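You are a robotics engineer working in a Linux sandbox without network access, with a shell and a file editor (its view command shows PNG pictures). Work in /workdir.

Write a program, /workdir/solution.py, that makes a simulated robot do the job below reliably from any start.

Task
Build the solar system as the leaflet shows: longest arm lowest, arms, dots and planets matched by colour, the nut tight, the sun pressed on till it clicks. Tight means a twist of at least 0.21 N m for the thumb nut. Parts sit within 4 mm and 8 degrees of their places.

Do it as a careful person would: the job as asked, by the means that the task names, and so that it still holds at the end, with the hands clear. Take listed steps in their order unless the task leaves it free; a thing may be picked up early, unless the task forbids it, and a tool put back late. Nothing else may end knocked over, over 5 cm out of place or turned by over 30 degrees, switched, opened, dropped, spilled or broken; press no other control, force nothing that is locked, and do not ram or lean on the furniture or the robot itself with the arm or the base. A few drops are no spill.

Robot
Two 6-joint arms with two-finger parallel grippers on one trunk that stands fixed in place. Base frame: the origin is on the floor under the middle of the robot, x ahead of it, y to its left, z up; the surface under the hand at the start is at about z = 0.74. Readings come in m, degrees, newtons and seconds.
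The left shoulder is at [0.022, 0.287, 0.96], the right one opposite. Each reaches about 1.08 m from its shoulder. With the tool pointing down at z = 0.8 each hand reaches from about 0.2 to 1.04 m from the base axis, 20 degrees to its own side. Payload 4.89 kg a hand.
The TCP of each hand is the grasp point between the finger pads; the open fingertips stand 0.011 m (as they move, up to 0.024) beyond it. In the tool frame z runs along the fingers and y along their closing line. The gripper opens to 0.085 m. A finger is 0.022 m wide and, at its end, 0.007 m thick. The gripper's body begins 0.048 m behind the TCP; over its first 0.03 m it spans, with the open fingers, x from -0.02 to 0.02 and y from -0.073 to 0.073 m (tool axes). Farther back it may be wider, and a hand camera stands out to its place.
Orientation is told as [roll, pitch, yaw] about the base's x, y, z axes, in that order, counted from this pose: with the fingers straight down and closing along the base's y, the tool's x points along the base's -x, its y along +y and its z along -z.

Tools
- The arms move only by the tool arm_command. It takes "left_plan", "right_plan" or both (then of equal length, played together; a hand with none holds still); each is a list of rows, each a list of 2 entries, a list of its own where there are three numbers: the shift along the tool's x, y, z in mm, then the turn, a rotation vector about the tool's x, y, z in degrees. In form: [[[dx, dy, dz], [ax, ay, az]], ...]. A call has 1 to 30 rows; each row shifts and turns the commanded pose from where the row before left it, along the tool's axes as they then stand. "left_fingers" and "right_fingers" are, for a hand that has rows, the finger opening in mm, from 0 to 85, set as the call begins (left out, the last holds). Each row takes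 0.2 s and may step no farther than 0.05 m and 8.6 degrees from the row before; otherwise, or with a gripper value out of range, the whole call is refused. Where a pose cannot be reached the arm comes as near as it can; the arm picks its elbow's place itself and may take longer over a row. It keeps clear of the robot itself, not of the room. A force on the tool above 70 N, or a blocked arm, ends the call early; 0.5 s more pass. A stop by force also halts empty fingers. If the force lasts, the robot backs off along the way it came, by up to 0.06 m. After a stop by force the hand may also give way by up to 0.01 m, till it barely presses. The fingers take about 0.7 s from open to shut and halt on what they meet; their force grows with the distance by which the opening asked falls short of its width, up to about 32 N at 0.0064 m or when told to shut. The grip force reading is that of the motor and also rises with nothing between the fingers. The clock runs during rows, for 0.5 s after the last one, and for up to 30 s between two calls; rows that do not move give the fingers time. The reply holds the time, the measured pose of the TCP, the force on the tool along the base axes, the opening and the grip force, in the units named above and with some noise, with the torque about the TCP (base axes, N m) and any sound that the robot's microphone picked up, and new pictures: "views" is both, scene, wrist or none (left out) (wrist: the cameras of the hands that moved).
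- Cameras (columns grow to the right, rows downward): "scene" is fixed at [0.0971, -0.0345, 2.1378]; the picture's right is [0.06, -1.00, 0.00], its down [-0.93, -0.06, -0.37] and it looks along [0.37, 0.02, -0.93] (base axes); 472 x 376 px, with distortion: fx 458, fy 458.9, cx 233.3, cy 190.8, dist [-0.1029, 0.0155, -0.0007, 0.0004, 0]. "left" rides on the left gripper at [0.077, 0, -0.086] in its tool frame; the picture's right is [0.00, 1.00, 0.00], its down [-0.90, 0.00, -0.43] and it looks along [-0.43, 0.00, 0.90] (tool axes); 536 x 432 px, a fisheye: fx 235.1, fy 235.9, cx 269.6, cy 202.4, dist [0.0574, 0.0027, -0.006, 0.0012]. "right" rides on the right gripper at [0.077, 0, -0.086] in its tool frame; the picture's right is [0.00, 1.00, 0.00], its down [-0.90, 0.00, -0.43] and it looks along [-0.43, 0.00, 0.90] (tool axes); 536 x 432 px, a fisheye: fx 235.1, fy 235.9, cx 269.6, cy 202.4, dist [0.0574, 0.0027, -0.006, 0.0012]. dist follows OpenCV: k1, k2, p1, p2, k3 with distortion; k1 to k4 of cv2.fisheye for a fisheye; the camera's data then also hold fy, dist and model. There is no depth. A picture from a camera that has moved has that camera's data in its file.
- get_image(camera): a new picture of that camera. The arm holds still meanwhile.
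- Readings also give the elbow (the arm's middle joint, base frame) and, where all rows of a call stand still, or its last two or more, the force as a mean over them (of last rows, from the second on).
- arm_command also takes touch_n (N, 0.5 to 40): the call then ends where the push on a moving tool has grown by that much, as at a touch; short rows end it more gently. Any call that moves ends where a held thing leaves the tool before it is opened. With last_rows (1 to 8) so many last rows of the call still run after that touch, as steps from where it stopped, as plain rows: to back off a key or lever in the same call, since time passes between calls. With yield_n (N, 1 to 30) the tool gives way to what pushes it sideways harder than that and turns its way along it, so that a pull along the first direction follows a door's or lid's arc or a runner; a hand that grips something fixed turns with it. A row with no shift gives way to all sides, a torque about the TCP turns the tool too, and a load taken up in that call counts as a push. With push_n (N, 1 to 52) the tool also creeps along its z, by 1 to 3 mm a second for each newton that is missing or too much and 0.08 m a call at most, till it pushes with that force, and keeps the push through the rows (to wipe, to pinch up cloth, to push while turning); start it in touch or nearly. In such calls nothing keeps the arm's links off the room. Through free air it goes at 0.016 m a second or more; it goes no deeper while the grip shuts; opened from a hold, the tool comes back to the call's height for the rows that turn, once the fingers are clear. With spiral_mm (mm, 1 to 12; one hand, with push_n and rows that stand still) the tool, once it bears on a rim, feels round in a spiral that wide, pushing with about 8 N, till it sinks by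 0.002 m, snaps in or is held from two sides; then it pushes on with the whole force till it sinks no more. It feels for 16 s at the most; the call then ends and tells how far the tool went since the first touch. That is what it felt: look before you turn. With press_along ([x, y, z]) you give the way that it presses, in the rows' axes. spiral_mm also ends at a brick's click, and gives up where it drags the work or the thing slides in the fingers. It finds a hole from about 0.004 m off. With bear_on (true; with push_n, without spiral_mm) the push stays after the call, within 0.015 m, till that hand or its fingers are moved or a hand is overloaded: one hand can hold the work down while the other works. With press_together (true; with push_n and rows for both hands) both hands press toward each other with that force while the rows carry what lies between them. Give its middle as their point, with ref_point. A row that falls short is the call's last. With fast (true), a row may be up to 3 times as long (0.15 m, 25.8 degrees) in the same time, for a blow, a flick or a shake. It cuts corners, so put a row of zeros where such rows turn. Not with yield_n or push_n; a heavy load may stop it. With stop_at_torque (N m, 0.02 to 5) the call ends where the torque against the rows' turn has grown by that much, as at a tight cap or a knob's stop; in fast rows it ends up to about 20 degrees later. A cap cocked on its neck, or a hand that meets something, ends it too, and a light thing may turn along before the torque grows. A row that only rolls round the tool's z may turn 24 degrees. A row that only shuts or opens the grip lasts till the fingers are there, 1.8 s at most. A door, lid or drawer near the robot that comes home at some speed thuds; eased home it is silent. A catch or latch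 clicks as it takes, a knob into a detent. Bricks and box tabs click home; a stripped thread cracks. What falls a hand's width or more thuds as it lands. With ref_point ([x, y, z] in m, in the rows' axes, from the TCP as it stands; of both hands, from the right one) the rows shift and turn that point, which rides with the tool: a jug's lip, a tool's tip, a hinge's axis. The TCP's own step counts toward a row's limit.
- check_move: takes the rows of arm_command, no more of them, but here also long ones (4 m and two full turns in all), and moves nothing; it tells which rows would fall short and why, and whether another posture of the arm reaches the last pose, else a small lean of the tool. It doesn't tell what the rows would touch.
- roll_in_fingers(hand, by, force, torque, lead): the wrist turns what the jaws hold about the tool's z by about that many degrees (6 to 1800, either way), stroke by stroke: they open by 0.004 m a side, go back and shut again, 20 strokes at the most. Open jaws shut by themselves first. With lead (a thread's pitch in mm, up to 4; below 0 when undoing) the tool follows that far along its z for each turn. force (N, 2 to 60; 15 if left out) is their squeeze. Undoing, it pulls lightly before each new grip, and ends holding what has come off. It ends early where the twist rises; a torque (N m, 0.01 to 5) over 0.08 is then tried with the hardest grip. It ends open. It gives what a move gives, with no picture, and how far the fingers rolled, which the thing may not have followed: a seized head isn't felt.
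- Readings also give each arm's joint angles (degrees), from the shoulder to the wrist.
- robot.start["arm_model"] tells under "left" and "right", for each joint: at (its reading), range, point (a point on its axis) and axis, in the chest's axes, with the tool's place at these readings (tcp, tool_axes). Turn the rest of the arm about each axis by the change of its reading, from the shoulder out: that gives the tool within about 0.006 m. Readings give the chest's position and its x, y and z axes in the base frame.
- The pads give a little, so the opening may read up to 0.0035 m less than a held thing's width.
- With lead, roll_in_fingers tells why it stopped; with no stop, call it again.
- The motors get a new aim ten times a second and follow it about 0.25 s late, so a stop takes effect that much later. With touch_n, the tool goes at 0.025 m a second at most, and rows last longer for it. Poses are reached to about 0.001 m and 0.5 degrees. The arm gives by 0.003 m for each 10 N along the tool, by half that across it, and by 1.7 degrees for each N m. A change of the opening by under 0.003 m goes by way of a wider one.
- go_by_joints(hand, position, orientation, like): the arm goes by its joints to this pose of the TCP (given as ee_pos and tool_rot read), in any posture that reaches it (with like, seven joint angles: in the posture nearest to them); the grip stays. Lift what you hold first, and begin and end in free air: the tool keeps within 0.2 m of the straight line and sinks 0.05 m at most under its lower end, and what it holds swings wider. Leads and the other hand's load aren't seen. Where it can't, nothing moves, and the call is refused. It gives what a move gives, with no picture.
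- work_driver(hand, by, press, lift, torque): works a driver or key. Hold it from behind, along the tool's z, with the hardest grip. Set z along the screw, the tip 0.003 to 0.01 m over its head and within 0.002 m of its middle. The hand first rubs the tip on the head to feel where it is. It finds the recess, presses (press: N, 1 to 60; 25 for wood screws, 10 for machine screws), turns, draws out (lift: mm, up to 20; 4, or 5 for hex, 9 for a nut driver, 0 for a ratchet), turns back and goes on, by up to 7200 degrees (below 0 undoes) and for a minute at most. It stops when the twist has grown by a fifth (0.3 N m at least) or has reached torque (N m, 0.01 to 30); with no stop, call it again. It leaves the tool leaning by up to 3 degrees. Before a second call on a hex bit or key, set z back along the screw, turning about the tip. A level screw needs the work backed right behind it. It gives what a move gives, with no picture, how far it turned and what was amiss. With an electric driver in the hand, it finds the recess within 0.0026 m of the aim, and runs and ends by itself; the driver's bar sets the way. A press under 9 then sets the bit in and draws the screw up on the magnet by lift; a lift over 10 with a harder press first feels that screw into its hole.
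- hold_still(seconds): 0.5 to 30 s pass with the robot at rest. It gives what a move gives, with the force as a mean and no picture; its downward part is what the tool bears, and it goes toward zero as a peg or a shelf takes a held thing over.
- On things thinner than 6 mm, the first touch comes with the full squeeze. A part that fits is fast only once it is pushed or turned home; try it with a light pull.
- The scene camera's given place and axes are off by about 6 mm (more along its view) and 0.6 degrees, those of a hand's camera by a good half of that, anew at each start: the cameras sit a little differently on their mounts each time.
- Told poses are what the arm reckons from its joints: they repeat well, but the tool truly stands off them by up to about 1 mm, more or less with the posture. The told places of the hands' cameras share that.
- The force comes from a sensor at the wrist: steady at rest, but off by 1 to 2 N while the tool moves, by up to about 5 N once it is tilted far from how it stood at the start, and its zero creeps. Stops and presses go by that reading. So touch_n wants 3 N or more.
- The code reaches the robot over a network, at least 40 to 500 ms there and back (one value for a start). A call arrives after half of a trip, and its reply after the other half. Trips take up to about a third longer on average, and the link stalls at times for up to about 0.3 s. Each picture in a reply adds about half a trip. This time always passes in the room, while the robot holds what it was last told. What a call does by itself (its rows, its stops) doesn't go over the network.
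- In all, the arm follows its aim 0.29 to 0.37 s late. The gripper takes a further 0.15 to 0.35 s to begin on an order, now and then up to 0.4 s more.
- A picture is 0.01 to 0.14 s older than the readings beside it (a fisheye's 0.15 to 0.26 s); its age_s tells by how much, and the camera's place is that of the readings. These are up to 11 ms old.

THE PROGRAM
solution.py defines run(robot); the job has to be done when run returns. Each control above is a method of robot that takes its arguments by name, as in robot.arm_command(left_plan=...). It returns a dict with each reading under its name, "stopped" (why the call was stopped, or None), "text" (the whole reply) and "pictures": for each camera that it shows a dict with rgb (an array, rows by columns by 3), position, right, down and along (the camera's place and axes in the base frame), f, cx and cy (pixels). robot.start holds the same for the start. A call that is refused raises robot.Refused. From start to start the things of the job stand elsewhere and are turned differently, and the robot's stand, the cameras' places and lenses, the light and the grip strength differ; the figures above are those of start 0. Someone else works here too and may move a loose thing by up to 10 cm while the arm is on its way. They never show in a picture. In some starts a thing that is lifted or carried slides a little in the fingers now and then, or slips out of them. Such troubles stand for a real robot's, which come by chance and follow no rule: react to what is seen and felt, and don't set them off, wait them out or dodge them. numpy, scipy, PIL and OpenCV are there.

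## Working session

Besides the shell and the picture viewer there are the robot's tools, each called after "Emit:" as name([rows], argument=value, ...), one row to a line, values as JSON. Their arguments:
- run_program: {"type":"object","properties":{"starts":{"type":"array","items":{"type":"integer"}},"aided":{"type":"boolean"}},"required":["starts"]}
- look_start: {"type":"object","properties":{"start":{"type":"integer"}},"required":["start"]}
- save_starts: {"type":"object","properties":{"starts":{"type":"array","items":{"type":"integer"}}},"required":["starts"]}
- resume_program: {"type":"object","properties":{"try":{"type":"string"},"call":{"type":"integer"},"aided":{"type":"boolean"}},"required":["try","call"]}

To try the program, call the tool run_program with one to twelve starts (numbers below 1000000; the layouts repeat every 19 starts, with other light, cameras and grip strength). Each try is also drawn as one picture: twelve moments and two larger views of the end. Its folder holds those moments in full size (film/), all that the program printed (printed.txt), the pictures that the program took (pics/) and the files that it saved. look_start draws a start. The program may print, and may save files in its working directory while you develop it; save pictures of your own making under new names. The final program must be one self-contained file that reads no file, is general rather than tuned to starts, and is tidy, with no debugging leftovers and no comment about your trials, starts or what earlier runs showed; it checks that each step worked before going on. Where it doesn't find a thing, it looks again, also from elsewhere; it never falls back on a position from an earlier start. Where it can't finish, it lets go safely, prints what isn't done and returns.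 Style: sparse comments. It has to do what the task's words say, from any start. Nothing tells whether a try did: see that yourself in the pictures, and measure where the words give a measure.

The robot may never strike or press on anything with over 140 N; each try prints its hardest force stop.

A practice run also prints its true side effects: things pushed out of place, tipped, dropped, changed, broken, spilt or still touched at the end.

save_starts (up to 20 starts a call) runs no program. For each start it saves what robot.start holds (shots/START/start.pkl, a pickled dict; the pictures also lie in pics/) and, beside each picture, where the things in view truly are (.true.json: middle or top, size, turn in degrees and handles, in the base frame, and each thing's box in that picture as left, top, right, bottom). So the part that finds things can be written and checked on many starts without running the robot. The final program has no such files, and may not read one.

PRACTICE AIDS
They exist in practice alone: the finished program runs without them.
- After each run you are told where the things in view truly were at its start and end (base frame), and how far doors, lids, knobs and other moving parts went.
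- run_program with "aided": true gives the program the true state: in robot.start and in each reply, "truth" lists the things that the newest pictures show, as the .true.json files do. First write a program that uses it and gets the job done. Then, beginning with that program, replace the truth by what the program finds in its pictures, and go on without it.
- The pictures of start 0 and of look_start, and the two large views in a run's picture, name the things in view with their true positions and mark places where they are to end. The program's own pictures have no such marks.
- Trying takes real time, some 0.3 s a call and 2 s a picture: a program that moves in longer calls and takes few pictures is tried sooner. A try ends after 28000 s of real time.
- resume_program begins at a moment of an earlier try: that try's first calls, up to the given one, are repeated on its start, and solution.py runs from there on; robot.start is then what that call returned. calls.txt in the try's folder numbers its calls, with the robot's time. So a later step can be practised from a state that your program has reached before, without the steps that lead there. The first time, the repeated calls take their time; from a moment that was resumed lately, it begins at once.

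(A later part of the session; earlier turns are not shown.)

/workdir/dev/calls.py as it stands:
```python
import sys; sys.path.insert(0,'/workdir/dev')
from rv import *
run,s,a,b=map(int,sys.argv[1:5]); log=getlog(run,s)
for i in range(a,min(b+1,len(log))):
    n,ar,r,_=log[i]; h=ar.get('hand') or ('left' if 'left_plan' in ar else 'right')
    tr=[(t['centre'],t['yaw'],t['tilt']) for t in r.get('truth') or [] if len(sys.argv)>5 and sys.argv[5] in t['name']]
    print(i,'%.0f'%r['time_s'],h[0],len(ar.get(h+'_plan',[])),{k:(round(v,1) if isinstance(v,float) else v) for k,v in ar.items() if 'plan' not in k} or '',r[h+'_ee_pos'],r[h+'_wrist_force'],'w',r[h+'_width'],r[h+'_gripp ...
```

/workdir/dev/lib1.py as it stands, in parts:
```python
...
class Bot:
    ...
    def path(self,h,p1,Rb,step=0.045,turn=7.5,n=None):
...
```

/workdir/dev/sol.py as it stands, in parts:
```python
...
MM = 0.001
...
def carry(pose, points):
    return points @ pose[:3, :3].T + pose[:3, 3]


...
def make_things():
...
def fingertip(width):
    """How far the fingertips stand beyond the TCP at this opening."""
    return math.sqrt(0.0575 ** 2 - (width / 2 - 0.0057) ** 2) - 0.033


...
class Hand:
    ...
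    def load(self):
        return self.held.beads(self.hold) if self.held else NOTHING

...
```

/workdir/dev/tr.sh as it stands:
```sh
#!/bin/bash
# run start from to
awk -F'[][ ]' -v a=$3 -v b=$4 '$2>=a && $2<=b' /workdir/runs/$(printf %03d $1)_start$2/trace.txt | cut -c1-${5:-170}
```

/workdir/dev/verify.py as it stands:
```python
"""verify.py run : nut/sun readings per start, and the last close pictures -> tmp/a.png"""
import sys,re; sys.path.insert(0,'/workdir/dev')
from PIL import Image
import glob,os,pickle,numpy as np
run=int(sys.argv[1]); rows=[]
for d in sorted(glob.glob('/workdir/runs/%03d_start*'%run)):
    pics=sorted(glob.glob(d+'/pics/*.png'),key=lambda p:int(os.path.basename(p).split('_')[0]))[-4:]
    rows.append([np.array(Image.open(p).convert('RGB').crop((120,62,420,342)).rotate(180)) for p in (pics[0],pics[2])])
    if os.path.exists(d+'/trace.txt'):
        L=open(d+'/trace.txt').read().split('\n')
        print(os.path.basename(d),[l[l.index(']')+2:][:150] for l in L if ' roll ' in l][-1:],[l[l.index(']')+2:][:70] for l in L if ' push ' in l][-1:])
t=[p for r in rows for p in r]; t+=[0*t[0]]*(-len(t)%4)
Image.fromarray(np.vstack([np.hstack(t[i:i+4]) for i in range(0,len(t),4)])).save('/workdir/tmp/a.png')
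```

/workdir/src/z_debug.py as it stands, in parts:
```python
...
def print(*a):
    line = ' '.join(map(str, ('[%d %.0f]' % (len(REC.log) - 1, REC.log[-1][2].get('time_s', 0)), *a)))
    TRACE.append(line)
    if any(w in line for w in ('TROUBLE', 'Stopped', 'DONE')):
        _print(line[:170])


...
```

View /workdir/tmp/a.png

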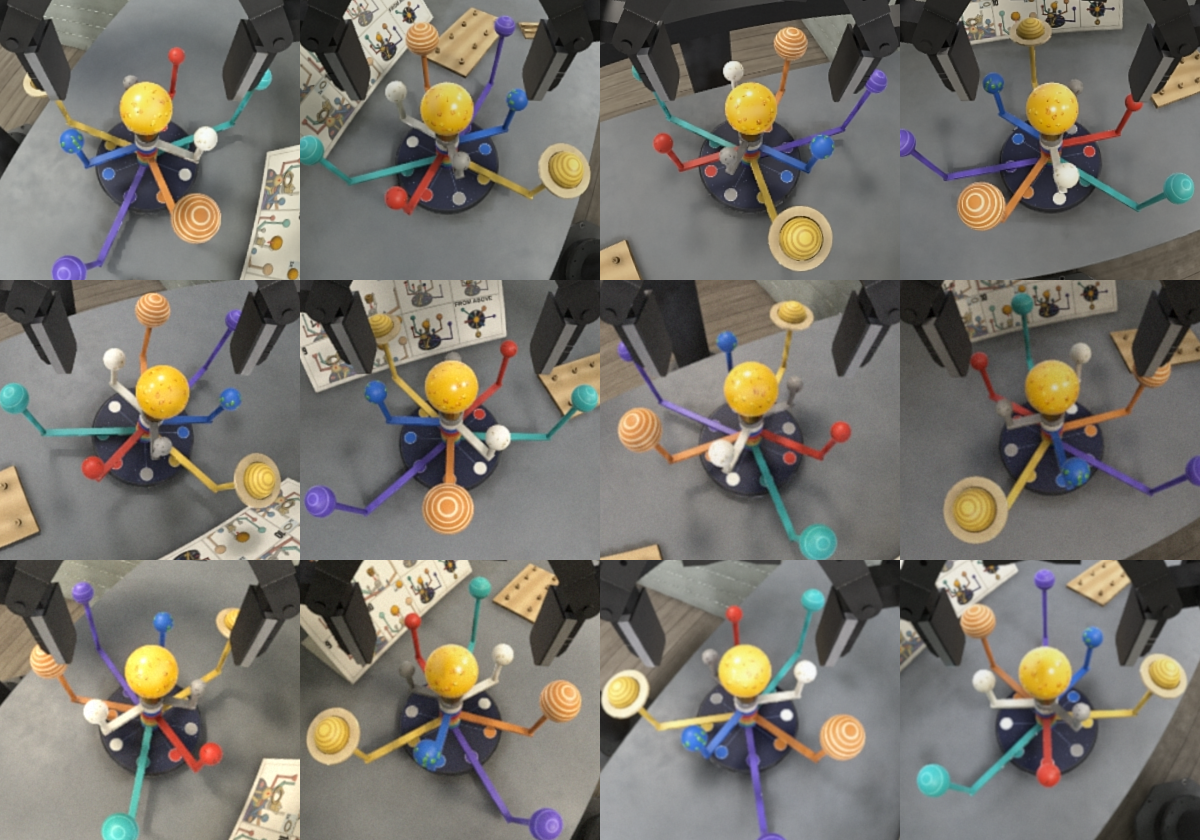

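Emit:
run_program(starts=[158,159,160,161,162,163])

```text
start 158: the program ran to its end; ended at 1492 s after 456 calls; force stops 0; side effects: none; picture: runs/018_start158/film.png
truly, at the start (base frame, m): solar system base middle [0.591, 0.117, 0.818], turned 171.0 degrees; purple planet arm middle [0.635, 0.325, 0.806], turned 90.0 degrees; model neptune middle [0.625, -0.42, 0.755], turned 71.0 degrees; teal planet arm middle [0.497, 0.319, 0.8], turned 91.0 degrees; model uranus middle [0.555, -0.313, 0.755], turned 176.0 degrees; yellow planet arm middle [0.798, 0.087, 0.794], turned 52.0 degrees; model saturn middle [0.782, -0.466, 0.759], turned -76.0 degrees; planet ring middle [0.592, -0.368, 0.757], turned -103.0 degrees; orange planet arm middle [0.551, 0.298, 0.788], turned 95.0 degrees; model jupiter middle [0.789, -0.113, 0.761], turned 97.0 degrees; red planet arm middle [0.815, 0.258, 0.782], turned -132.0 degrees; model mars middle [0.87, -0.169, 0.75], turned -34.0 degrees; blue planet arm middle [0.488, -0.208, 0.776], turned -77.0 degrees; model earth middle [0.678, -0.212, 0.752], turned -154.0 degrees; white planet arm middle [0.611, -0.128, 0.77], turned 0.0 degrees; model venus middle [0.648, -0.302, 0.752], turned 9.0 degrees
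truly, at the end (base frame, m): solar system base middle [0.591, 0.117, 0.818], turned 171.0 degrees; purple planet arm middle [0.511, 0.129, 0.828], turned 171.0 degrees; model neptune middle [0.421, 0.142, 0.9], turned 146.0 degrees; teal planet arm middle [0.635, 0.059, 0.834], turned -53.0 degrees; model uranus middle [0.683, -0.006, 0.9], turned -139.0 degrees; yellow planet arm middle [0.6, 0.18, 0.84], turned 82.0 degrees; model saturn middle [0.609, 0.251, 0.903], turned 60.0 degrees; planet ring middle [0.609, 0.252, 0.902], turned -14.0 degrees; orange planet arm middle [0.548, 0.085, 0.846], turned -143.0 degrees; model jupiter middle [0.496, 0.047, 0.906], turned 97.0 degrees; red planet arm middle [0.636, 0.111, 0.852], turned -8.0 degrees; model mars middle [0.69, 0.103, 0.894], turned -19.0 degrees; blue planet arm middle [0.569, 0.147, 0.858], turned 126.0 degrees; model earth middle [0.541, 0.184, 0.896], turned -139.0 degrees; white planet arm middle [0.587, 0.088, 0.863], turned -98.0 degrees; model venus middle [0.581, 0.05, 0.896], turned 25.0 degrees
[455 1485] DONE

start 159: the program ran to its end; ended at 1689 s after 572 calls; force stops 0; side effects: none; picture: runs/018_start159/film.png
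truly, at the start (base frame, m): solar system base middle [0.64, 0.056, 0.818], turned 12.0 degrees; purple planet arm middle [0.682, 0.295, 0.806], turned 84.0 degrees; model neptune middle [0.674, -0.322, 0.755], turned 2.0 degrees; teal planet arm middle [0.505, 0.265, 0.8], turned 90.0 degrees; model uranus middle [0.871, 0.031, 0.755], turned 56.0 degrees; yellow planet arm middle [0.8, 0.092, 0.794], turned 104.0 degrees; model saturn middle [0.729, -0.476, 0.758], turned -156.0 degrees; planet ring middle [0.669, -0.38, 0.752], turned -102.0 degrees; orange planet arm middle [0.591, 0.263, 0.788], turned 82.0 degrees; model jupiter middle [0.857, -0.505, 0.761], turned 163.0 degrees; red planet arm middle [0.85, 0.263, 0.782], turned -68.0 degrees; model mars middle [0.703, -0.306, 0.75], turned -43.0 degrees; blue planet arm middle [0.544, -0.256, 0.776], turned -97.0 degrees; model earth middle [0.881, -0.126, 0.752], turned -106.0 degrees; white planet arm middle [0.691, -0.203, 0.77], turned -102.0 degrees; model venus middle [0.524, -0.46, 0.752], turned -138.0 degrees
truly, at the end (base frame, m): solar system base middle [0.64, 0.056, 0.818], turned 12.0 degrees; purple planet arm middle [0.72, 0.073, 0.828], turned 12.0 degrees; model neptune middle [0.808, 0.091, 0.9], turned -88.0 degrees; teal planet arm middle [0.58, 0.096, 0.834], turned 147.0 degrees; model uranus middle [0.511, 0.141, 0.9], turned 101.0 degrees; yellow planet arm middle [0.653, -0.006, 0.84], turned -78.0 degrees; model saturn middle [0.668, -0.076, 0.903], turned -96.0 degrees; planet ring middle [0.668, -0.076, 0.902], turned 94.0 degrees; orange planet arm middle [0.67, 0.101, 0.846], turned 56.0 degrees; model jupiter middle [0.706, 0.155, 0.906], turned -171.0 degrees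; red planet arm middle [0.596, 0.047, 0.852], turned -168.0 degrees; model mars middle [0.543, 0.036, 0.894], turned -58.0 degrees; blue planet arm middle [0.671, 0.036, 0.858], turned -34.0 degrees; model earth middle [0.709, 0.01, 0.896], turned -76.0 degrees; white planet arm middle [0.635, 0.085, 0.863], turned 101.0 degrees; model venus middle [0.627, 0.122, 0.896], turned -108.0 degrees
[360 1142] TROUBLE neptune slipped out of the fingers
[416 1286] TROUBLE neptune slipped out of the fingers
[571 1683] DONE

start 160: the program ran to its end; ended at 1662 s after 598 calls; force stops 0; side effects: none; picture: runs/018_start160/film.png
truly, at the start (base frame, m): solar system base middle [0.711, -0.056, 0.818], turned -76.0 degrees; purple planet arm middle [0.682, 0.301, 0.806], turned 84.0 degrees; model neptune middle [0.778, -0.292, 0.765], turned 180.0 degrees; teal planet arm middle [0.548, 0.181, 0.8], turned 89.0 degrees; model uranus middle [0.882, -0.056, 0.755], turned 41.0 degrees; yellow planet arm middle [0.872, 0.268, 0.794], turned -56.0 degrees; model saturn middle [0.91, -0.182, 0.758], turned -54.0 degrees; planet ring middle [0.661, -0.454, 0.757], turned -80.0 degrees; orange planet arm middle [0.615, 0.135, 0.788], turned 84.0 degrees; model jupiter middle [0.84, -0.528, 0.761], turned 131.0 degrees; red planet arm middle [0.771, 0.254, 0.782], turned 91.0 degrees; model mars middle [0.705, -0.442, 0.75], turned 177.0 degrees; blue planet arm middle [0.562, -0.179, 0.776], turned 104.0 degrees; model earth middle [0.901, -0.301, 0.752], turned -92.0 degrees; white planet arm middle [0.701, -0.269, 0.77], turned -98.0 degrees; model venus middle [0.738, -0.538, 0.752], turned -123.0 degrees
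truly, at the end (base frame, m): solar system base middle [0.711, -0.056, 0.818], turned -76.0 degrees; purple planet arm middle [0.73, -0.135, 0.828], turned -76.0 degrees; model neptune middle [0.751, -0.223, 0.9], turned 75.0 degrees; teal planet arm middle [0.748, 0.006, 0.834], turned 59.0 degrees; model uranus middle [0.79, 0.075, 0.9], turned 57.0 degrees; yellow planet arm middle [0.65, -0.072, 0.84], turned -166.0 degrees; model saturn middle [0.579, -0.089, 0.903], turned 170.0 degrees; planet ring middle [0.579, -0.089, 0.902], turned -83.0 degrees; orange planet arm middle [0.757, -0.084, 0.846], turned -31.0 degrees; model jupiter middle [0.812, -0.117, 0.906], turned -158.0 degrees; red planet arm middle [0.699, -0.012, 0.852], turned 104.0 degrees; model mars middle [0.686, 0.041, 0.894], turned -107.0 degrees; blue planet arm middle [0.691, -0.088, 0.858], turned -121.0 degrees; model earth middle [0.667, -0.128, 0.896], turned -17.0 degrees; white planet arm middle [0.739, -0.05, 0.863], turned 14.0 degrees; model venus middle [0.776, -0.04, 0.896], turned -63.0 degrees
[395 1167] TROUBLE saturn does not find its seat
[425 1241] TROUBLE jupiter slipped out of the fingers
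[597 1657] DONE

start 161: the program ran to its end; ended at 1443 s after 585 calls; force stops 0; side effects: none; picture: runs/018_start161/film.png
truly, at the start (base frame, m): solar system base middle [0.552, -0.046, 0.818], turned -87.0 degrees; purple planet arm middle [0.539, 0.346, 0.806], turned 72.0 degrees; model neptune middle [0.491, -0.343, 0.755], turned -132.0 degrees; teal planet arm middle [0.529, 0.149, 0.8], turned 10.0 degrees; model uranus middle [0.743, 0.029, 0.755], turned 33.0 degrees; yellow planet arm middle [0.743, 0.206, 0.794], turned 113.0 degrees; model saturn middle [0.544, -0.41, 0.777], turned 73.0 degrees; planet ring middle [0.52, -0.41, 0.757], turned -90.0 degrees; orange planet arm middle [0.44, 0.336, 0.788], turned 90.0 degrees; model jupiter middle [0.74, -0.337, 0.761], turned 44.0 degrees; red planet arm middle [0.643, 0.293, 0.782], turned 99.0 degrees; model mars middle [0.653, -0.282, 0.76], turned 60.0 degrees; blue planet arm middle [0.389, -0.133, 0.776], turned -13.0 degrees; model earth middle [0.466, -0.428, 0.752], turned -105.0 degrees; white planet arm middle [0.533, -0.217, 0.77], turned -91.0 degrees; model venus middle [0.664, -0.491, 0.752], turned 2.0 degrees
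truly, at the end (base frame, m): solar system base middle [0.552, -0.046, 0.818], turned -87.0 degrees; purple planet arm middle [0.557, -0.127, 0.828], turned -87.0 degrees; model neptune middle [0.562, -0.218, 0.9], turned -102.0 degrees; teal planet arm middle [0.6, 0.008, 0.834], turned 48.0 degrees; model uranus middle [0.654, 0.069, 0.9], turned 33.0 degrees; yellow planet arm middle [0.489, -0.049, 0.84], turned -177.0 degrees; model saturn middle [0.416, -0.054, 0.903], turned -154.0 degrees; planet ring middle [0.415, -0.054, 0.902], turned -91.0 degrees; orange planet arm middle [0.592, -0.082, 0.846], turned -42.0 degrees; model jupiter middle [0.64, -0.124, 0.906], turned 44.0 degrees; red planet arm middle [0.549, 0.0, 0.852], turned 94.0 degrees; model mars middle [0.545, 0.054, 0.894], turned 150.0 degrees; blue planet arm middle [0.527, -0.073, 0.858], turned -132.0 degrees; model earth middle [0.496, -0.108, 0.896], turned -105.0 degrees; white planet arm middle [0.581, -0.044, 0.863], turned 3.0 degrees; model venus middle [0.619, -0.043, 0.896], turned 16.0 degrees
[457 1199] TROUBLE the base is not in sight
[463 1206] TROUBLE the base is not in sight
[506 1285] TROUBLE the fingers shut to 12 mm on ring
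[584 1438] DONE

start 162: the program ran to its end; ended at 1606 s after 519 calls; force stops 0; side effects: none; picture: runs/018_start162/film.png
truly, at the start (base frame, m): solar system base middle [0.676, 0.105, 0.818], turned -28.0 degrees; purple planet arm middle [0.64, 0.336, 0.806], turned 95.0 degrees; model neptune middle [0.86, -0.344, 0.755], turned 13.0 degrees; teal planet arm middle [0.485, 0.464, 0.8], turned 106.0 degrees; model uranus middle [0.844, 0.006, 0.755], turned -159.0 degrees; yellow planet arm middle [0.881, 0.328, 0.794], turned -164.0 degrees; model saturn middle [0.62, -0.426, 0.758], turned 96.0 degrees; planet ring middle [0.623, -0.349, 0.757], turned -89.0 degrees; orange planet arm middle [0.566, 0.307, 0.788], turned 99.0 degrees; model jupiter middle [0.625, -0.35, 0.775], turned 160.0 degrees; red planet arm middle [0.743, 0.326, 0.782], turned 107.0 degrees; model mars middle [0.839, -0.256, 0.75], turned 62.0 degrees; blue planet arm middle [0.485, -0.224, 0.776], turned -113.0 degrees; model earth middle [0.824, -0.092, 0.752], turned -126.0 degrees; white planet arm middle [0.587, -0.207, 0.77], turned -115.0 degrees; model venus middle [0.722, -0.148, 0.752], turned -39.0 degrees
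truly, at the end (base frame, m): solar system base middle [0.642, 0.059, 0.818], turned -27.0 degrees; purple planet arm middle [0.714, 0.022, 0.828], turned -27.0 degrees; model neptune middle [0.794, -0.02, 0.9], turned 13.0 degrees; teal planet arm middle [0.619, 0.128, 0.834], turned 109.0 degrees; model uranus middle [0.594, 0.205, 0.9], turned 171.0 degrees; yellow planet arm middle [0.614, 0.003, 0.84], turned -117.0 degrees; model saturn middle [0.58, -0.062, 0.903], turned 82.0 degrees; planet ring middle [0.58, -0.062, 0.902], turned -58.0 degrees; orange planet arm middle [0.694, 0.077, 0.846], turned 18.0 degrees; model jupiter middle [0.754, 0.097, 0.906], turned 149.0 degrees; red planet arm middle [0.601, 0.08, 0.852], turned 154.0 degrees; model mars middle [0.552, 0.104, 0.894], turned 76.0 degrees; blue planet arm middle [0.654, 0.024, 0.858], turned -72.0 degrees; model earth middle [0.668, -0.02, 0.896], turned -81.0 degrees; white planet arm middle [0.656, 0.085, 0.863], turned 63.0 degrees; model venus middle [0.674, 0.12, 0.896], turned 126.0 degrees
[421 1328] TROUBLE jupiter does not find its seat
[518 1599] DONE

start 163: the program ran to its end; ended at 1585 s after 532 calls; force stops 0; side effects: none; picture: runs/018_start163/film.png
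truly, at the start (base frame, m): solar system base middle [0.545, 0.066, 0.818], turned -84.0 degrees; purple planet arm middle [0.568, 0.465, 0.806], turned 99.0 degrees; model neptune middle [0.777, -0.191, 0.755], turned -15.0 degrees; teal planet arm middle [0.374, 0.454, 0.8], turned 83.0 degrees; model uranus middle [0.494, -0.231, 0.755], turned -7.0 degrees; yellow planet arm middle [0.712, 0.249, 0.794], turned 7.0 degrees; model saturn middle [0.54, -0.335, 0.772], turned -127.0 degrees; planet ring middle [0.538, -0.337, 0.757], turned -78.0 degrees; orange planet arm middle [0.478, 0.4, 0.788], turned -99.0 degrees; model jupiter middle [0.683, -0.397, 0.761], turned -175.0 degrees; red planet arm middle [0.46, 0.243, 0.782], turned 171.0 degrees; model mars middle [0.551, -0.407, 0.75], turned 46.0 degrees; blue planet arm middle [0.379, -0.019, 0.776], turned -70.0 degrees; model earth middle [0.768, 0.083, 0.752], turned 20.0 degrees; white planet arm middle [0.514, -0.093, 0.77], turned -21.0 degrees; model venus middle [0.683, -0.037, 0.752], turned 70.0 degrees
truly, at the end (base frame, m): solar system base middle [0.545, 0.065, 0.818], turned -84.0 degrees; purple planet arm middle [0.554, -0.015, 0.828], turned -84.0 degrees; model neptune middle [0.563, -0.106, 0.9], turned -30.0 degrees; teal planet arm middle [0.591, 0.122, 0.834], turned 51.0 degrees; model uranus middle [0.642, 0.185, 0.9], turned 38.0 degrees; yellow planet arm middle [0.482, 0.059, 0.84], turned -174.0 degrees; model saturn middle [0.411, 0.051, 0.903], turned -128.0 degrees; planet ring middle [0.411, 0.051, 0.902], turned -49.0 degrees; orange planet arm middle [0.588, 0.031, 0.846], turned -39.0 degrees; model jupiter middle [0.638, -0.009, 0.906], turned -172.0 degrees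; red planet arm middle [0.54, 0.11, 0.852], turned 96.0 degrees; model mars middle [0.535, 0.164, 0.894], turned 135.0 degrees; blue planet arm middle [0.522, 0.036, 0.858], turned -129.0 degrees; model earth middle [0.493, 0.0, 0.896], turned 5.0 degrees; white planet arm middle [0.575, 0.068, 0.863], turned 6.0 degrees; model venus middle [0.613, 0.072, 0.896], turned 39.0 degrees
[415 1287] TROUBLE jupiter slipped out of the fingers
[531 1578] DONE
```

```bash
cd /workdir; python3 dev/verify.py 18; bash dev/tr.sh 18 161 445 560 | cut -c1-140 | grep -v "hole from"
```

```text
018_start158 [' roll 199.0 the twist at the wrist rose to the torque asked for  [-0.33  0.52  1.1 ]'] [' push [-0.22 -0.22 -0.09] [-2.49 -0.87  8.65] snap ']
018_start159 [' roll 200.0 the twist at the wrist rose to the torque asked for  [0.06 0.76 1.59]'] [' push [ 0.28  0.65 -0.34] [-1.28 -0.71  8.26] snap ']
018_start160 [' roll 521.0 the twist at the wrist rose to the torque asked for  [-0.55 -0.21 -1.27]'] [' push [-0.13  0.6  -1.11] [-0.4   1.31  6.34] snap ']
018_start161 [' roll 182.0 the twist at the wrist rose to the torque asked for  [0.13 0.04 0.22]'] [' push [ 0.2   0.16 -0.15] [-1.59  0.01  7.85] snap ']
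018_start162 [' roll 200.0 the twist at the wrist rose to the torque asked for  [-0.15 -0.27  0.81]'] [' push [-1.03  0.64  0.62] [ 4.5  -7.97  1.98] snap ']
018_start163 [' roll 202.0 the twist at the wrist rose to the torque asked for  [0.07 0.29 1.03]'] [' push [ 0.59 -0.01 -0.55] [-5.57  7.2   5.01] snap ']
[448 1182] pick ring right mount cost 0.6 tilt -0 share 0.93 
[453 1192]  hold ring 0.70/0.73 [-0.03  0.51 -0.03] [0. 0. 0.] 
[455 1196]  hold ring 0.65/0.65 [-0.11  0.63 -0.08] [0. 0. 0.] 
[455 1196]  seated saturn 0.71 [ 1.01 -1.8   0.94] [-0.73 -2.01  0.  ]
[457 1199]  hold ring 0.59/0.59 [0.02 0.58 0.01] [0. 0. 0.] 
[457 1199] TROUBLE the base is not in sight
[461 1204]  hold ring 0.65/0.65 [-0.02  0.6  -0.01] [0. 0. 0.] 
[461 1204]  seated saturn 0.70 [ 1.22 -0.98  0.91] [ 0.22 -2.43 -0.02]
[463 1206]  hold ring 0.59/0.61 [0.   0.59 0.  ] [0. 0. 0.] 
[463 1206] TROUBLE the base is not in sight
[493 1256]  hold ring 0.75/0.76 [-0.    0.78 -0.  ] [0. 0. 0.] 
[493 1256] aside ring [ 0.42 -0.26  0.76] cost 0.6 tilt 0
[503 1279] pick ring right mount cost 0.6 tilt -1 share 1.00 
[506 1285] TROUBLE the fingers shut to 12 mm on ring
[535 1333] on model? ring 0.42 [ -3.78  -0.18 -20.11]
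[539 1343] pick ring right mount cost 0.6 tilt -1 share 1.00 
[544 1353]  hold ring 0.73/0.78 [-0.    0.45 -0.  ] [0. 0. 0.] 
[544 1353] edge ring 83 of 83 rise 120
[547 1358]  hold ring 0.60/0.63 [-0.19  0.52 -0.13] [0. 0. 0.] 
[547 1358]  seated saturn 0.76 [ 0.29 -0.27  0.68] [ 0.12 -2.46  0.01]
[549 1361]  hold ring 0.63/0.70 [0.13 0.54 0.09] [0. 0. 0.] 
[549 1361]  seated saturn 0.80 [ 0.45 -0.54  0.42] [ 1.64 -2.39  0.04]
[550 1362] mount ring cost 0.3 tilt 0
[551 1368]  down [0. 0. 0.] left -0.4 [-0.3  0.3  1.1]
[554 1372]  seated ring 0.77 [-1.49 -0.23  0.35] [ 0.39 -2.18  0.01]
[559 1386] pick sun left mount cost 0.7 tilt -0 share 1.00 
```

View /workdir/tmp/a.png

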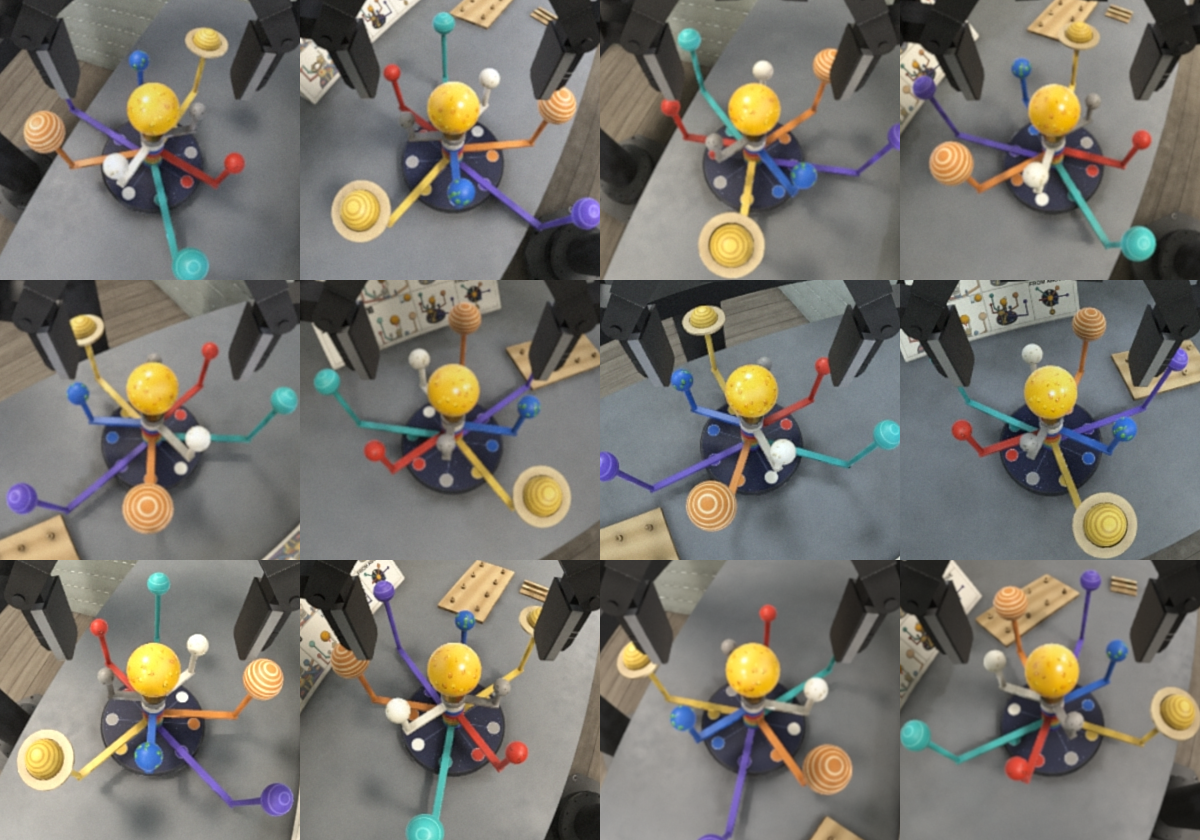

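```bash
cd /workdir && python3 dev/rv.py 18 3 0.9 440 161:455 161:457 161:463 161:493 161:503 161:539; python3 dev/calls.py 18 161 493 510;  python3 dev/calls.py 18 161 539 544
```

```text
493 1256 r 1 {'views': 'wrist'} [0.4223, -0.2559, 0.8506] [-0.9, 0.2, -0.3] w 0.0571 21.4  
494 1260 r 15 {'touch_n': 4} [0.4214, -0.2563, 0.7756] [-0.8, 0.2, 0.2] w 0.0571 22.1  
495 1262 r 8 {'touch_n': 4} [0.4215, -0.2561, 0.7603] [-0.7, -0.1, 0.4] w 0.0571 22.3  
496 1264 r 2 {'right_fingers': 69.1} [0.4215, -0.2561, 0.7603] [-0.7, 0.1, 0.0] w 0.0693 0.0  
497 1266 r 5  [0.4213, -0.2562, 0.8203] [-0.5, 0.2, -0.2] w 0.0693 0.0  
498 1271 r 21 {'right_fingers': 85.0} [0.405, -0.2942, 0.9094] [-0.6, -0.2, 0.1] w 0.0851 0.0  
499 1272 r 1 {'views': 'wrist'} [0.4051, -0.2943, 0.9095] [-0.4, 0.3, 0.1] w 0.0851 0.1  
500 1276 r 16 {'right_fingers': 70.0} [0.3915, -0.2606, 0.8147] [-0.6, 0.1, 0.5] w 0.07 0.0  
501 1276 r 1 {'views': 'wrist'} [0.3916, -0.2607, 0.8147] [-0.2, -0.1, 0.4] w 0.07 0.2  
502 1278 r 3 {'right_fingers': 70.0} [0.4216, -0.2562, 0.8149] [-0.7, 0.0, 0.1] w 0.07 0.0  
503 1279 r 1 {'views': 'wrist'} [0.4216, -0.2562, 0.815] [-1.0, -0.1, 0.1] w 0.07 0.1  
504 1280 r 3 {'right_fingers': 70.0} [0.4214, -0.2554, 0.8053] [-0.5, 0.0, 0.4] w 0.07 0.1  
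505 1284 r 16 {'touch_n': 5} [0.4216, -0.2555, 0.7604] [-0.7, 0.5, 0.1] w 0.07 0.1  
506 1285 r 2 {'right_fingers': 0.0} [0.4222, -0.2563, 0.764] [-1.2, -0.5, 4.5] w 0.0125 21.8 stopped in row 1 (right hand): the held  
507 1287 r 2 {'right_fingers': 17.5} [0.4222, -0.2562, 0.7641] [-0.5, 0.2, -0.2] w 0.0175 0.0  
508 1289 r 5  [0.4221, -0.2562, 0.818] [-0.7, 0.3, -0.3] w 0.0175 0.0  
509 1291 r 7  [0.422, -0.2562, 0.9797] [-0.5, 0.3, -0.5] w 0.0175 0.0  
510 1293 r 9  [0.4206, -0.5011, 1.08] [-0.5, 0.8, -0.5] w 0.0175 0.0  
539 1343 r 1 {'views': 'wrist'} [0.42, -0.2336, 0.8153] [-0.7, 0.1, -0.2] w 0.07 0.1  
540 1344 r 3 {'right_fingers': 70.0} [0.419, -0.233, 0.8054] [-0.7, 0.1, 0.7] w 0.07 0.1  
541 1348 r 16 {'touch_n': 5} [0.42, -0.2336, 0.7601] [-0.7, 0.4, 0.5] w 0.07 0.1  
542 1350 r 2 {'right_fingers': 0.0} [0.42, -0.2337, 0.7602] [-0.6, -0.2, -0.2] w 0.0571 21.8  
543 1352 r 5  [0.42, -0.2338, 0.8151] [-0.6, 0.1, -0.3] w 0.0571 22.0  
544 1353 r 1 {'views': 'wrist'} [0.42, -0.2338, 0.815] [-1.1, 0.4, -0.6] w 0.0571 21.8  
```

View /workdir/tmp/a.png

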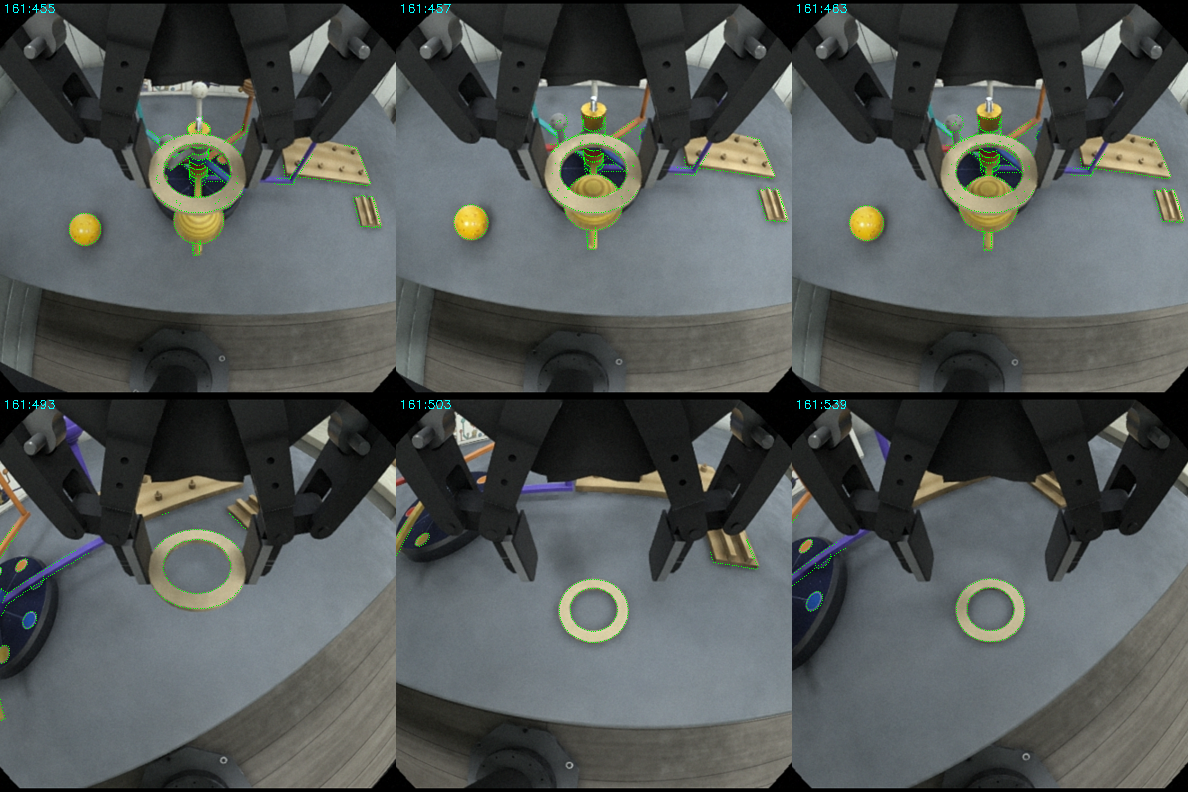

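```bash
cd /workdir && bash dev/tr.sh 18 160 380 426 | cut -c1-150; echo; bash dev/tr.sh 18 162 406 440 | cut -c1-150; echo;  bash dev/tr.sh 18 159 350 425 | cut -c1-150; grep -n "def shows" -A12 src/b_vision.py; grep -n "^def hidden" -A14 src/*.py; grep -n "^def fit" -A48 src/b_vision.py
```

```text
[382 1135] hole from above [-0.15 -0.23  0.96] -0.0
[384 1142] hole from above [ 0.   -0.32  0.95] 0.02
[384 1142] pick saturn right mount cost 2.1 tilt 20 share 0.83 
[389 1153]  hold saturn 0.94/0.94 [0.07 1.05 0.05] [0. 0. 0.] 
[391 1161]  hold saturn 0.82/0.79 [-0.04  1.09 -0.03] [0. 0. 0.] 
[391 1161]  seated yellow arm 0.52 [ 0.03  0.26 -0.71] [ 0.08  0.03 -0.08]
[393 1163]  hold saturn 0.91/0.90 [-0.    1.17 -0.  ] [0. 0. 0.] 
[393 1163]  seated yellow arm 0.54 [-0.02  0.4  -0.3 ] [-0.02  0.01 -0.06]
[394 1165] mount saturn cost 0.5 tilt 20
[395 1167]  down [0. 0. 0.] left 10.1 [ 0.1 -1.   0.3]
[395 1167] TROUBLE saturn does not find its seat
[400 1179]  inspect dark 0.44 [ 0.71 -1.3  -3.08] [-0.23 -0.07  0.97]
[403 1188]  hold saturn 0.69/0.87 [-0.06  1.19 -0.05] [0. 0. 0.] [-0.13  1.3   0.17] [ 0. -6.  0.] SLID
[403 1188]  seated yellow arm 0.61 [ 0.3   0.07 -0.15] [ 0.07 -0.05 -0.38]
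[405 1190]  hold saturn 0.81/0.83 [-0.44  1.23 -0.33] [0. 0. 0.] 
[405 1190]  seated yellow arm 0.57 [0.   0.11 0.05] [ 0.09 -0.07 -0.33]
[406 1192] mount saturn cost 0.5 tilt 20
[407 1195]  down [0. 0. 0.] left 6.1 [ 2.4 -2.1 -0.4]
[408 1198]   slide 5.295761475553329 [582.2 -91.8] [4.7, 19.3, -6.5] [ 0.8 -1.   1.3] stopped in row 10 (right hand): the force on the tool changed by
[411 1202]  seated saturn 0.93 [1.36 0.03 0.59] [ 1.61  0.06 -0.02]
[413 1208] hole from above [0.15 0.04 0.99] 0.01
[415 1214] moved jupiter 0.0 (np.float64(0.0), 0.0)
[417 1220] hole from above [ 0.15 -0.08  0.99] 0.01
[419 1227] hole from above [0.89 0.2  0.41] 0.04
[419 1227] pick jupiter right mount cost 1.9 tilt 20 share 0.99 
[424 1238]  hold jupiter 1.00/1.00 [-0.17  0.97 -0.12] [0. 0. 0.] 
[425 1241] TROUBLE jupiter slipped out of the fingers

[406 1288]  seated saturn 0.90 [-0.34 -0.65  0.29] [ 1.07 -1.81  0.01]
[408 1294] hole from above [-0.58  0.08  0.81] 0.01
[410 1302] hole from above [-0.73 -0.44  0.53] 0.0
[410 1302] pick jupiter right mount cost 1.5 tilt -0 share 0.90 
[415 1315]  hold jupiter 0.82/0.81 [-0.15  0.1  -0.12] [0. 0. 0.] 
[417 1321]  hold jupiter 0.90/0.89 [0.02 0.12 0.02] [0. 0. 0.] 
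[417 1321]  seated orange arm 0.61 [-0.11  0.1   0.13] [-0.01  0.02  0.25]
[419 1324]  hold jupiter 0.85/0.85 [0.02 0.2  0.01] [0. 0. 0.] 
[419 1324]  seated orange arm 0.70 [ 0.16 -0.03  0.05] [0.53 0.07 0.39]
[420 1326] mount jupiter cost 1.2 tilt -0
[421 1328]  down [0. 0. 0.] left 11.5 [-0.5  0.1  1. ]
[421 1328] TROUBLE jupiter does not find its seat
[426 1344]  inspect dark 0.03 [-1.    1.35 -0.2 ] [-0.42 -0.28  0.86]
[428 1349]  inspect dark 0.02 [-0.01  0.41 -0.53] [ 0.09 -0.29  0.95]
[430 1354]  inspect dark 0.03 [-0.31 -0.63 -0.36] [0.44 0.23 0.87]
[433 1361]  inspect dark 0.02 [ 0.53 -1.11 -0.9 ] [0.9  0.13 0.43]
[436 1368]  inspect dark 0.07 [ 0.35 -0.69 -0.85] [ 0.36 -0.77 -0.52]
[439 1378]  inspect dark 0.34 [ 0.41  0.37 -0.49] [-0.38  0.68  0.63]

[350 1108] hole from above [-0.33 -0.11  0.94] -0.02
[352 1117] hole from above [0.36 0.62 0.7 ] 0.32
[354 1124] hole from above [ 0.32 -0.46  0.83] 0.01
[354 1124] pick neptune right mount cost 5.6 tilt 65 share 1.00 
[359 1135]  hold neptune 1.00/1.00 [-0.24  0.34 -0.19] [0. 0. 0.] 
[360 1142] TROUBLE neptune slipped out of the fingers
[386 1196] on model? neptune 0.18 [  9.45   6.81 -15.86]
[389 1208] hole from above [ 0.14 -0.41  0.9 ] 0.08
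[391 1214] hole from above [ 0.2  -0.45  0.87] 0.49
[393 1222] hole from above [ 0.17 -0.42  0.89] 0.06
[395 1228] hole from above [ 0.18 -0.46  0.87] 0.36
[395 1228] pick neptune left aside cost 5.5 tilt -20 share 1.00 
[400 1240]  hold neptune 0.97/0.95 [-0.42 -0.04 -0.31] [0. 0. 0.] 
[402 1247]  hold neptune 0.93/0.93 [0.19 0.15 0.14] [0. 0. 0.] 
[402 1247] aside neptune [0.59 0.28 0.76] cost 7.4 tilt 99
[408 1265] hole from above [-0.19 -0.41  0.89] -0.01
[410 1272] hole from above [ 0.09 -0.5   0.86] -0.0
[410 1272] pick neptune left mount cost 4.8 tilt -35 share 1.00 
[415 1284]  hold neptune 1.00/1.00 [0.17 0.17 0.11] [0. 0. 0.] 
[415 1284] edge neptune 35 of 65 rise 80
[416 1286] TROUBLE neptune slipped out of the fingers
46:    def shows(self, points):
47-        return self.lookup(self.clear, self.project(points)) > 0
48-
49-    def _clear_pixels(self):
50-        """Pixels inside the lens's circle that the gripper does not cover."""
51-        clear = np.zeros(self.rgb.shape[:2], np.uint8)
52-        cv2.circle(clear, tuple(self.centre.astype(int)), int(self.focus[0] * 1.1), 1, -1)
53-        for low, high in list(zip(*gripper_boxes(round(self.width / MM))))[:11]:
54-            corners = self.project(carry(self.tool, grid(*np.linspace(low, high, 3).T)))
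55-            cv2.fillConvexPoly(clear, cv2.convexHull(np.round(corners).astype(np.int32)), 0)
56-        return cv2.erode(clear, np.ones((5, 5), np.uint8), borderValue=0)
57-
58-    def _table_colour(self):
src/b_vision.py:120:def hidden(points, eye, blockers):
src/b_vision.py-121-    """Which points lie behind one of the spheres."""
src/b_vision.py-122-    rays, offsets = points - eye, blockers[:, :3] - eye
src/b_vision.py-123-    lengths, ranges = np.linalg.norm(rays, axis=1), np.linalg.norm(offsets, axis=1)
src/b_vision.py-124-    rays = rays / lengths[:, None]
src/b_vision.py-125-    middle = unit(rays.mean(0))
src/b_vision.py-126-    cone = np.arccos(np.clip((rays @ middle).min(), -1, 1)) + blockers[:, 3] / ranges * 1.2
src/b_vision.py-127-    near = (offsets @ middle > ranges * np.cos(np.minimum(cone, 3))) & (ranges < lengths.max())
src/b_vision.py-128-    along = rays @ offsets[near].T
src/b_vision.py-129-    return ((ranges[near] ** 2 - along ** 2 < blockers[near, 3] ** 2) & (along < lengths[:, None] - 4 * MM)).any(1)
src/b_vision.py-130-
src/b_vision.py-131-
src/b_vision.py-132-def edge_points(thing, pose, view, blockers):
src/b_vision.py-133-    """Points on the visible edges of a thing, and their outward normals in the picture."""
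src/b_vision.py-134-    eye = view.eye
222:def fit(thing, pose, views, freedom, blockers=NOTHING, rough=False):
223-    """Fits a thing's edges to the pictures. Returns the pose and the share of the edges that are found there.
224-
225-    Each row of freedom is a likely change of the pose, as for nudged.
226-    """
227-    if rough:
228-        pose = search(thing, pose, views, freedom, blockers)
229-    total, share = np.zeros(len(freedom) + 1), 0.0
230-    for reach in (4, 2.5, 1.5):
231-        slopes, offsets, qualities = [], [], []
232-        for view in views:
233-            points, normals = edge_points(thing, pose, view, blockers)
234-            if len(points) >= 6:
235-                pixels, motion = pixel_motion(view, points, pose, freedom)
236-                offset, quality = find_edges(view, pixels, normals, thing.colour, reach)
237-                # The last column lets blur make the whole outline look a little fatter or thinner.
238-                slopes.append(np.c_[(motion * normals).sum(2).T, np.full(len(points), 0.15)])
239-                offsets.append(offset)
240-                qualities.append(quality)
241-        if not slopes:
242-            return pose, 0.0
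243-        slopes, offsets, qualities = np.vstack(slopes), np.concatenate(offsets), np.concatenate(qualities)
244-        total[-1], misses = 0, offsets
245-        for scale in np.geomspace(reach, 0.2 * reach, 6):
246-            weighted = slopes.T * qualities ** 2 / (1 + (misses / scale) ** 2) ** 2 * 4
247-            step = np.linalg.solve(weighted @ slopes + np.eye(len(total)), weighted @ offsets - total)
248-            misses = offsets - slopes @ step
249-        total += step
250-        pose = nudged(pose, step[:-1] @ freedom)
251-        share = ramp(qualities, 0.15, 0.4) @ ramp(np.abs(misses), 1.3, 0.7) / max(len(misses), 12 * len(views) ** 0.5)
252-        fit.last = qualities, misses  #DBG
253-    return pose, share
254-
255-
256-def loose(shift, rise, lean=0.0, spin=0.0):
257-    """Freedom to move sideways and up (mm), and to lean and to spin (degrees)."""
258-    rows = np.diag([shift, shift, rise, lean, lean, spin]).astype(float)
259-    return rows[rows.any(1)]
```

```bash
cd /workdir && cat > tmp/depth.py <<'E'
import sys,re; sys.path.insert(0,'dev')
from rv import *
T=make_things(); C=[]
for d in sorted(glob.glob('runs/0[1-9][0-9]_start*')):
    run,s=map(int,re.findall(r'\d+',d))
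    if run<11 or not os.path.exists(d+'/log.pkl'): continue
    cs=[]
    for l in open(d+'/trace.txt'):
        m=re.match(r'\[(\d+) \d+\] pick (\w+( arm)?) (\w+) (\w+) cost \S+ tilt (\S+)',l)
        if m: cs.append(dict(run=run,s=s,i=int(m[1]),n=m[2],side=m[4],tilt=int(m[6]),made=False,slip=0))
        if '(made)' in l and cs: cs[-1]['made']=True
        if 'slipped' in l and not cs[-1]['made']: cs[-1]['slip']=int(l[1:].split()[0])
    log=load(run,s)
    for c in cs:
        if c['made'] or c['i']+4>=len(log): continue
        e=log[c['i']+4]; _,_,held,hold=e[3]['hands'][c['side']][:4]
        if held!=c['n']: continue
        t=T[held]; w=log[c['i']+3][2][c['side']+'_width']
        if w<0.6*t.girth: continue
        p=carry(hold,t.waist); c['mz']=(fingertip(w)-p[2])/MM; c['mx']=11-abs(p[0])/MM; c['kind']=t.kind; C.append(c)
for kind in ('arm','ball','nut','ring'):
    G=collections.defaultdict(list)
    for c in C:
        if c['kind']==kind: G[2*int(min(c['mz'],c['mx'])//2)].append(bool(c['slip']))
    print(kind,{k:'%d/%d'%(sum(v),len(v)) for k,v in sorted(G.items())})
print([(c['run'],c['s'],c['n'],round(c['mz'],1),round(c['mx'],1),c['tilt']) for c in C if c['slip'] and c['kind']!='arm'])
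E
python3 tmp/depth.py | sed 's/np.float64//g'
```

```text
arm {0: '7/131', 2: '8/293', 4: '2/27'}
ball {0: '0/6', 2: '2/54', 4: '2/93', 6: '3/118', 8: '1/157', 10: '0/75'}
nut {0: '0/1', 2: '0/10', 4: '4/27', 6: '0/12'}
ring {-2: '0/3', 0: '0/25', 2: '0/8', 4: '0/17', 6: '0/8'}
[(11, 14, 'nut', (4.9), (10.3), -1), (12, 103, 'jupiter', (6.0), (10.3), 20), (12, 105, 'neptune', (5.7), (10.0), 20), (13, 109, 'jupiter', (6.0), (10.6), 20), (16, 143, 'jupiter', (6.6), (10.7), 20), (17, 157, 'nut', (5.5), (11.0), -1), (17, 157, 'nut', (4.5), (5.9), 30), (17, 157, 'nut', (4.1), (4.3), 38), (18, 159, 'neptune', (3.6), (2.8), 65), (18, 159, 'neptune', (2.4), (2.8), -35), (18, 160, 'jupiter', (5.3), (11.0), 20), (18, 163, 'jupiter', (9.5), (10.9), 0)]
```

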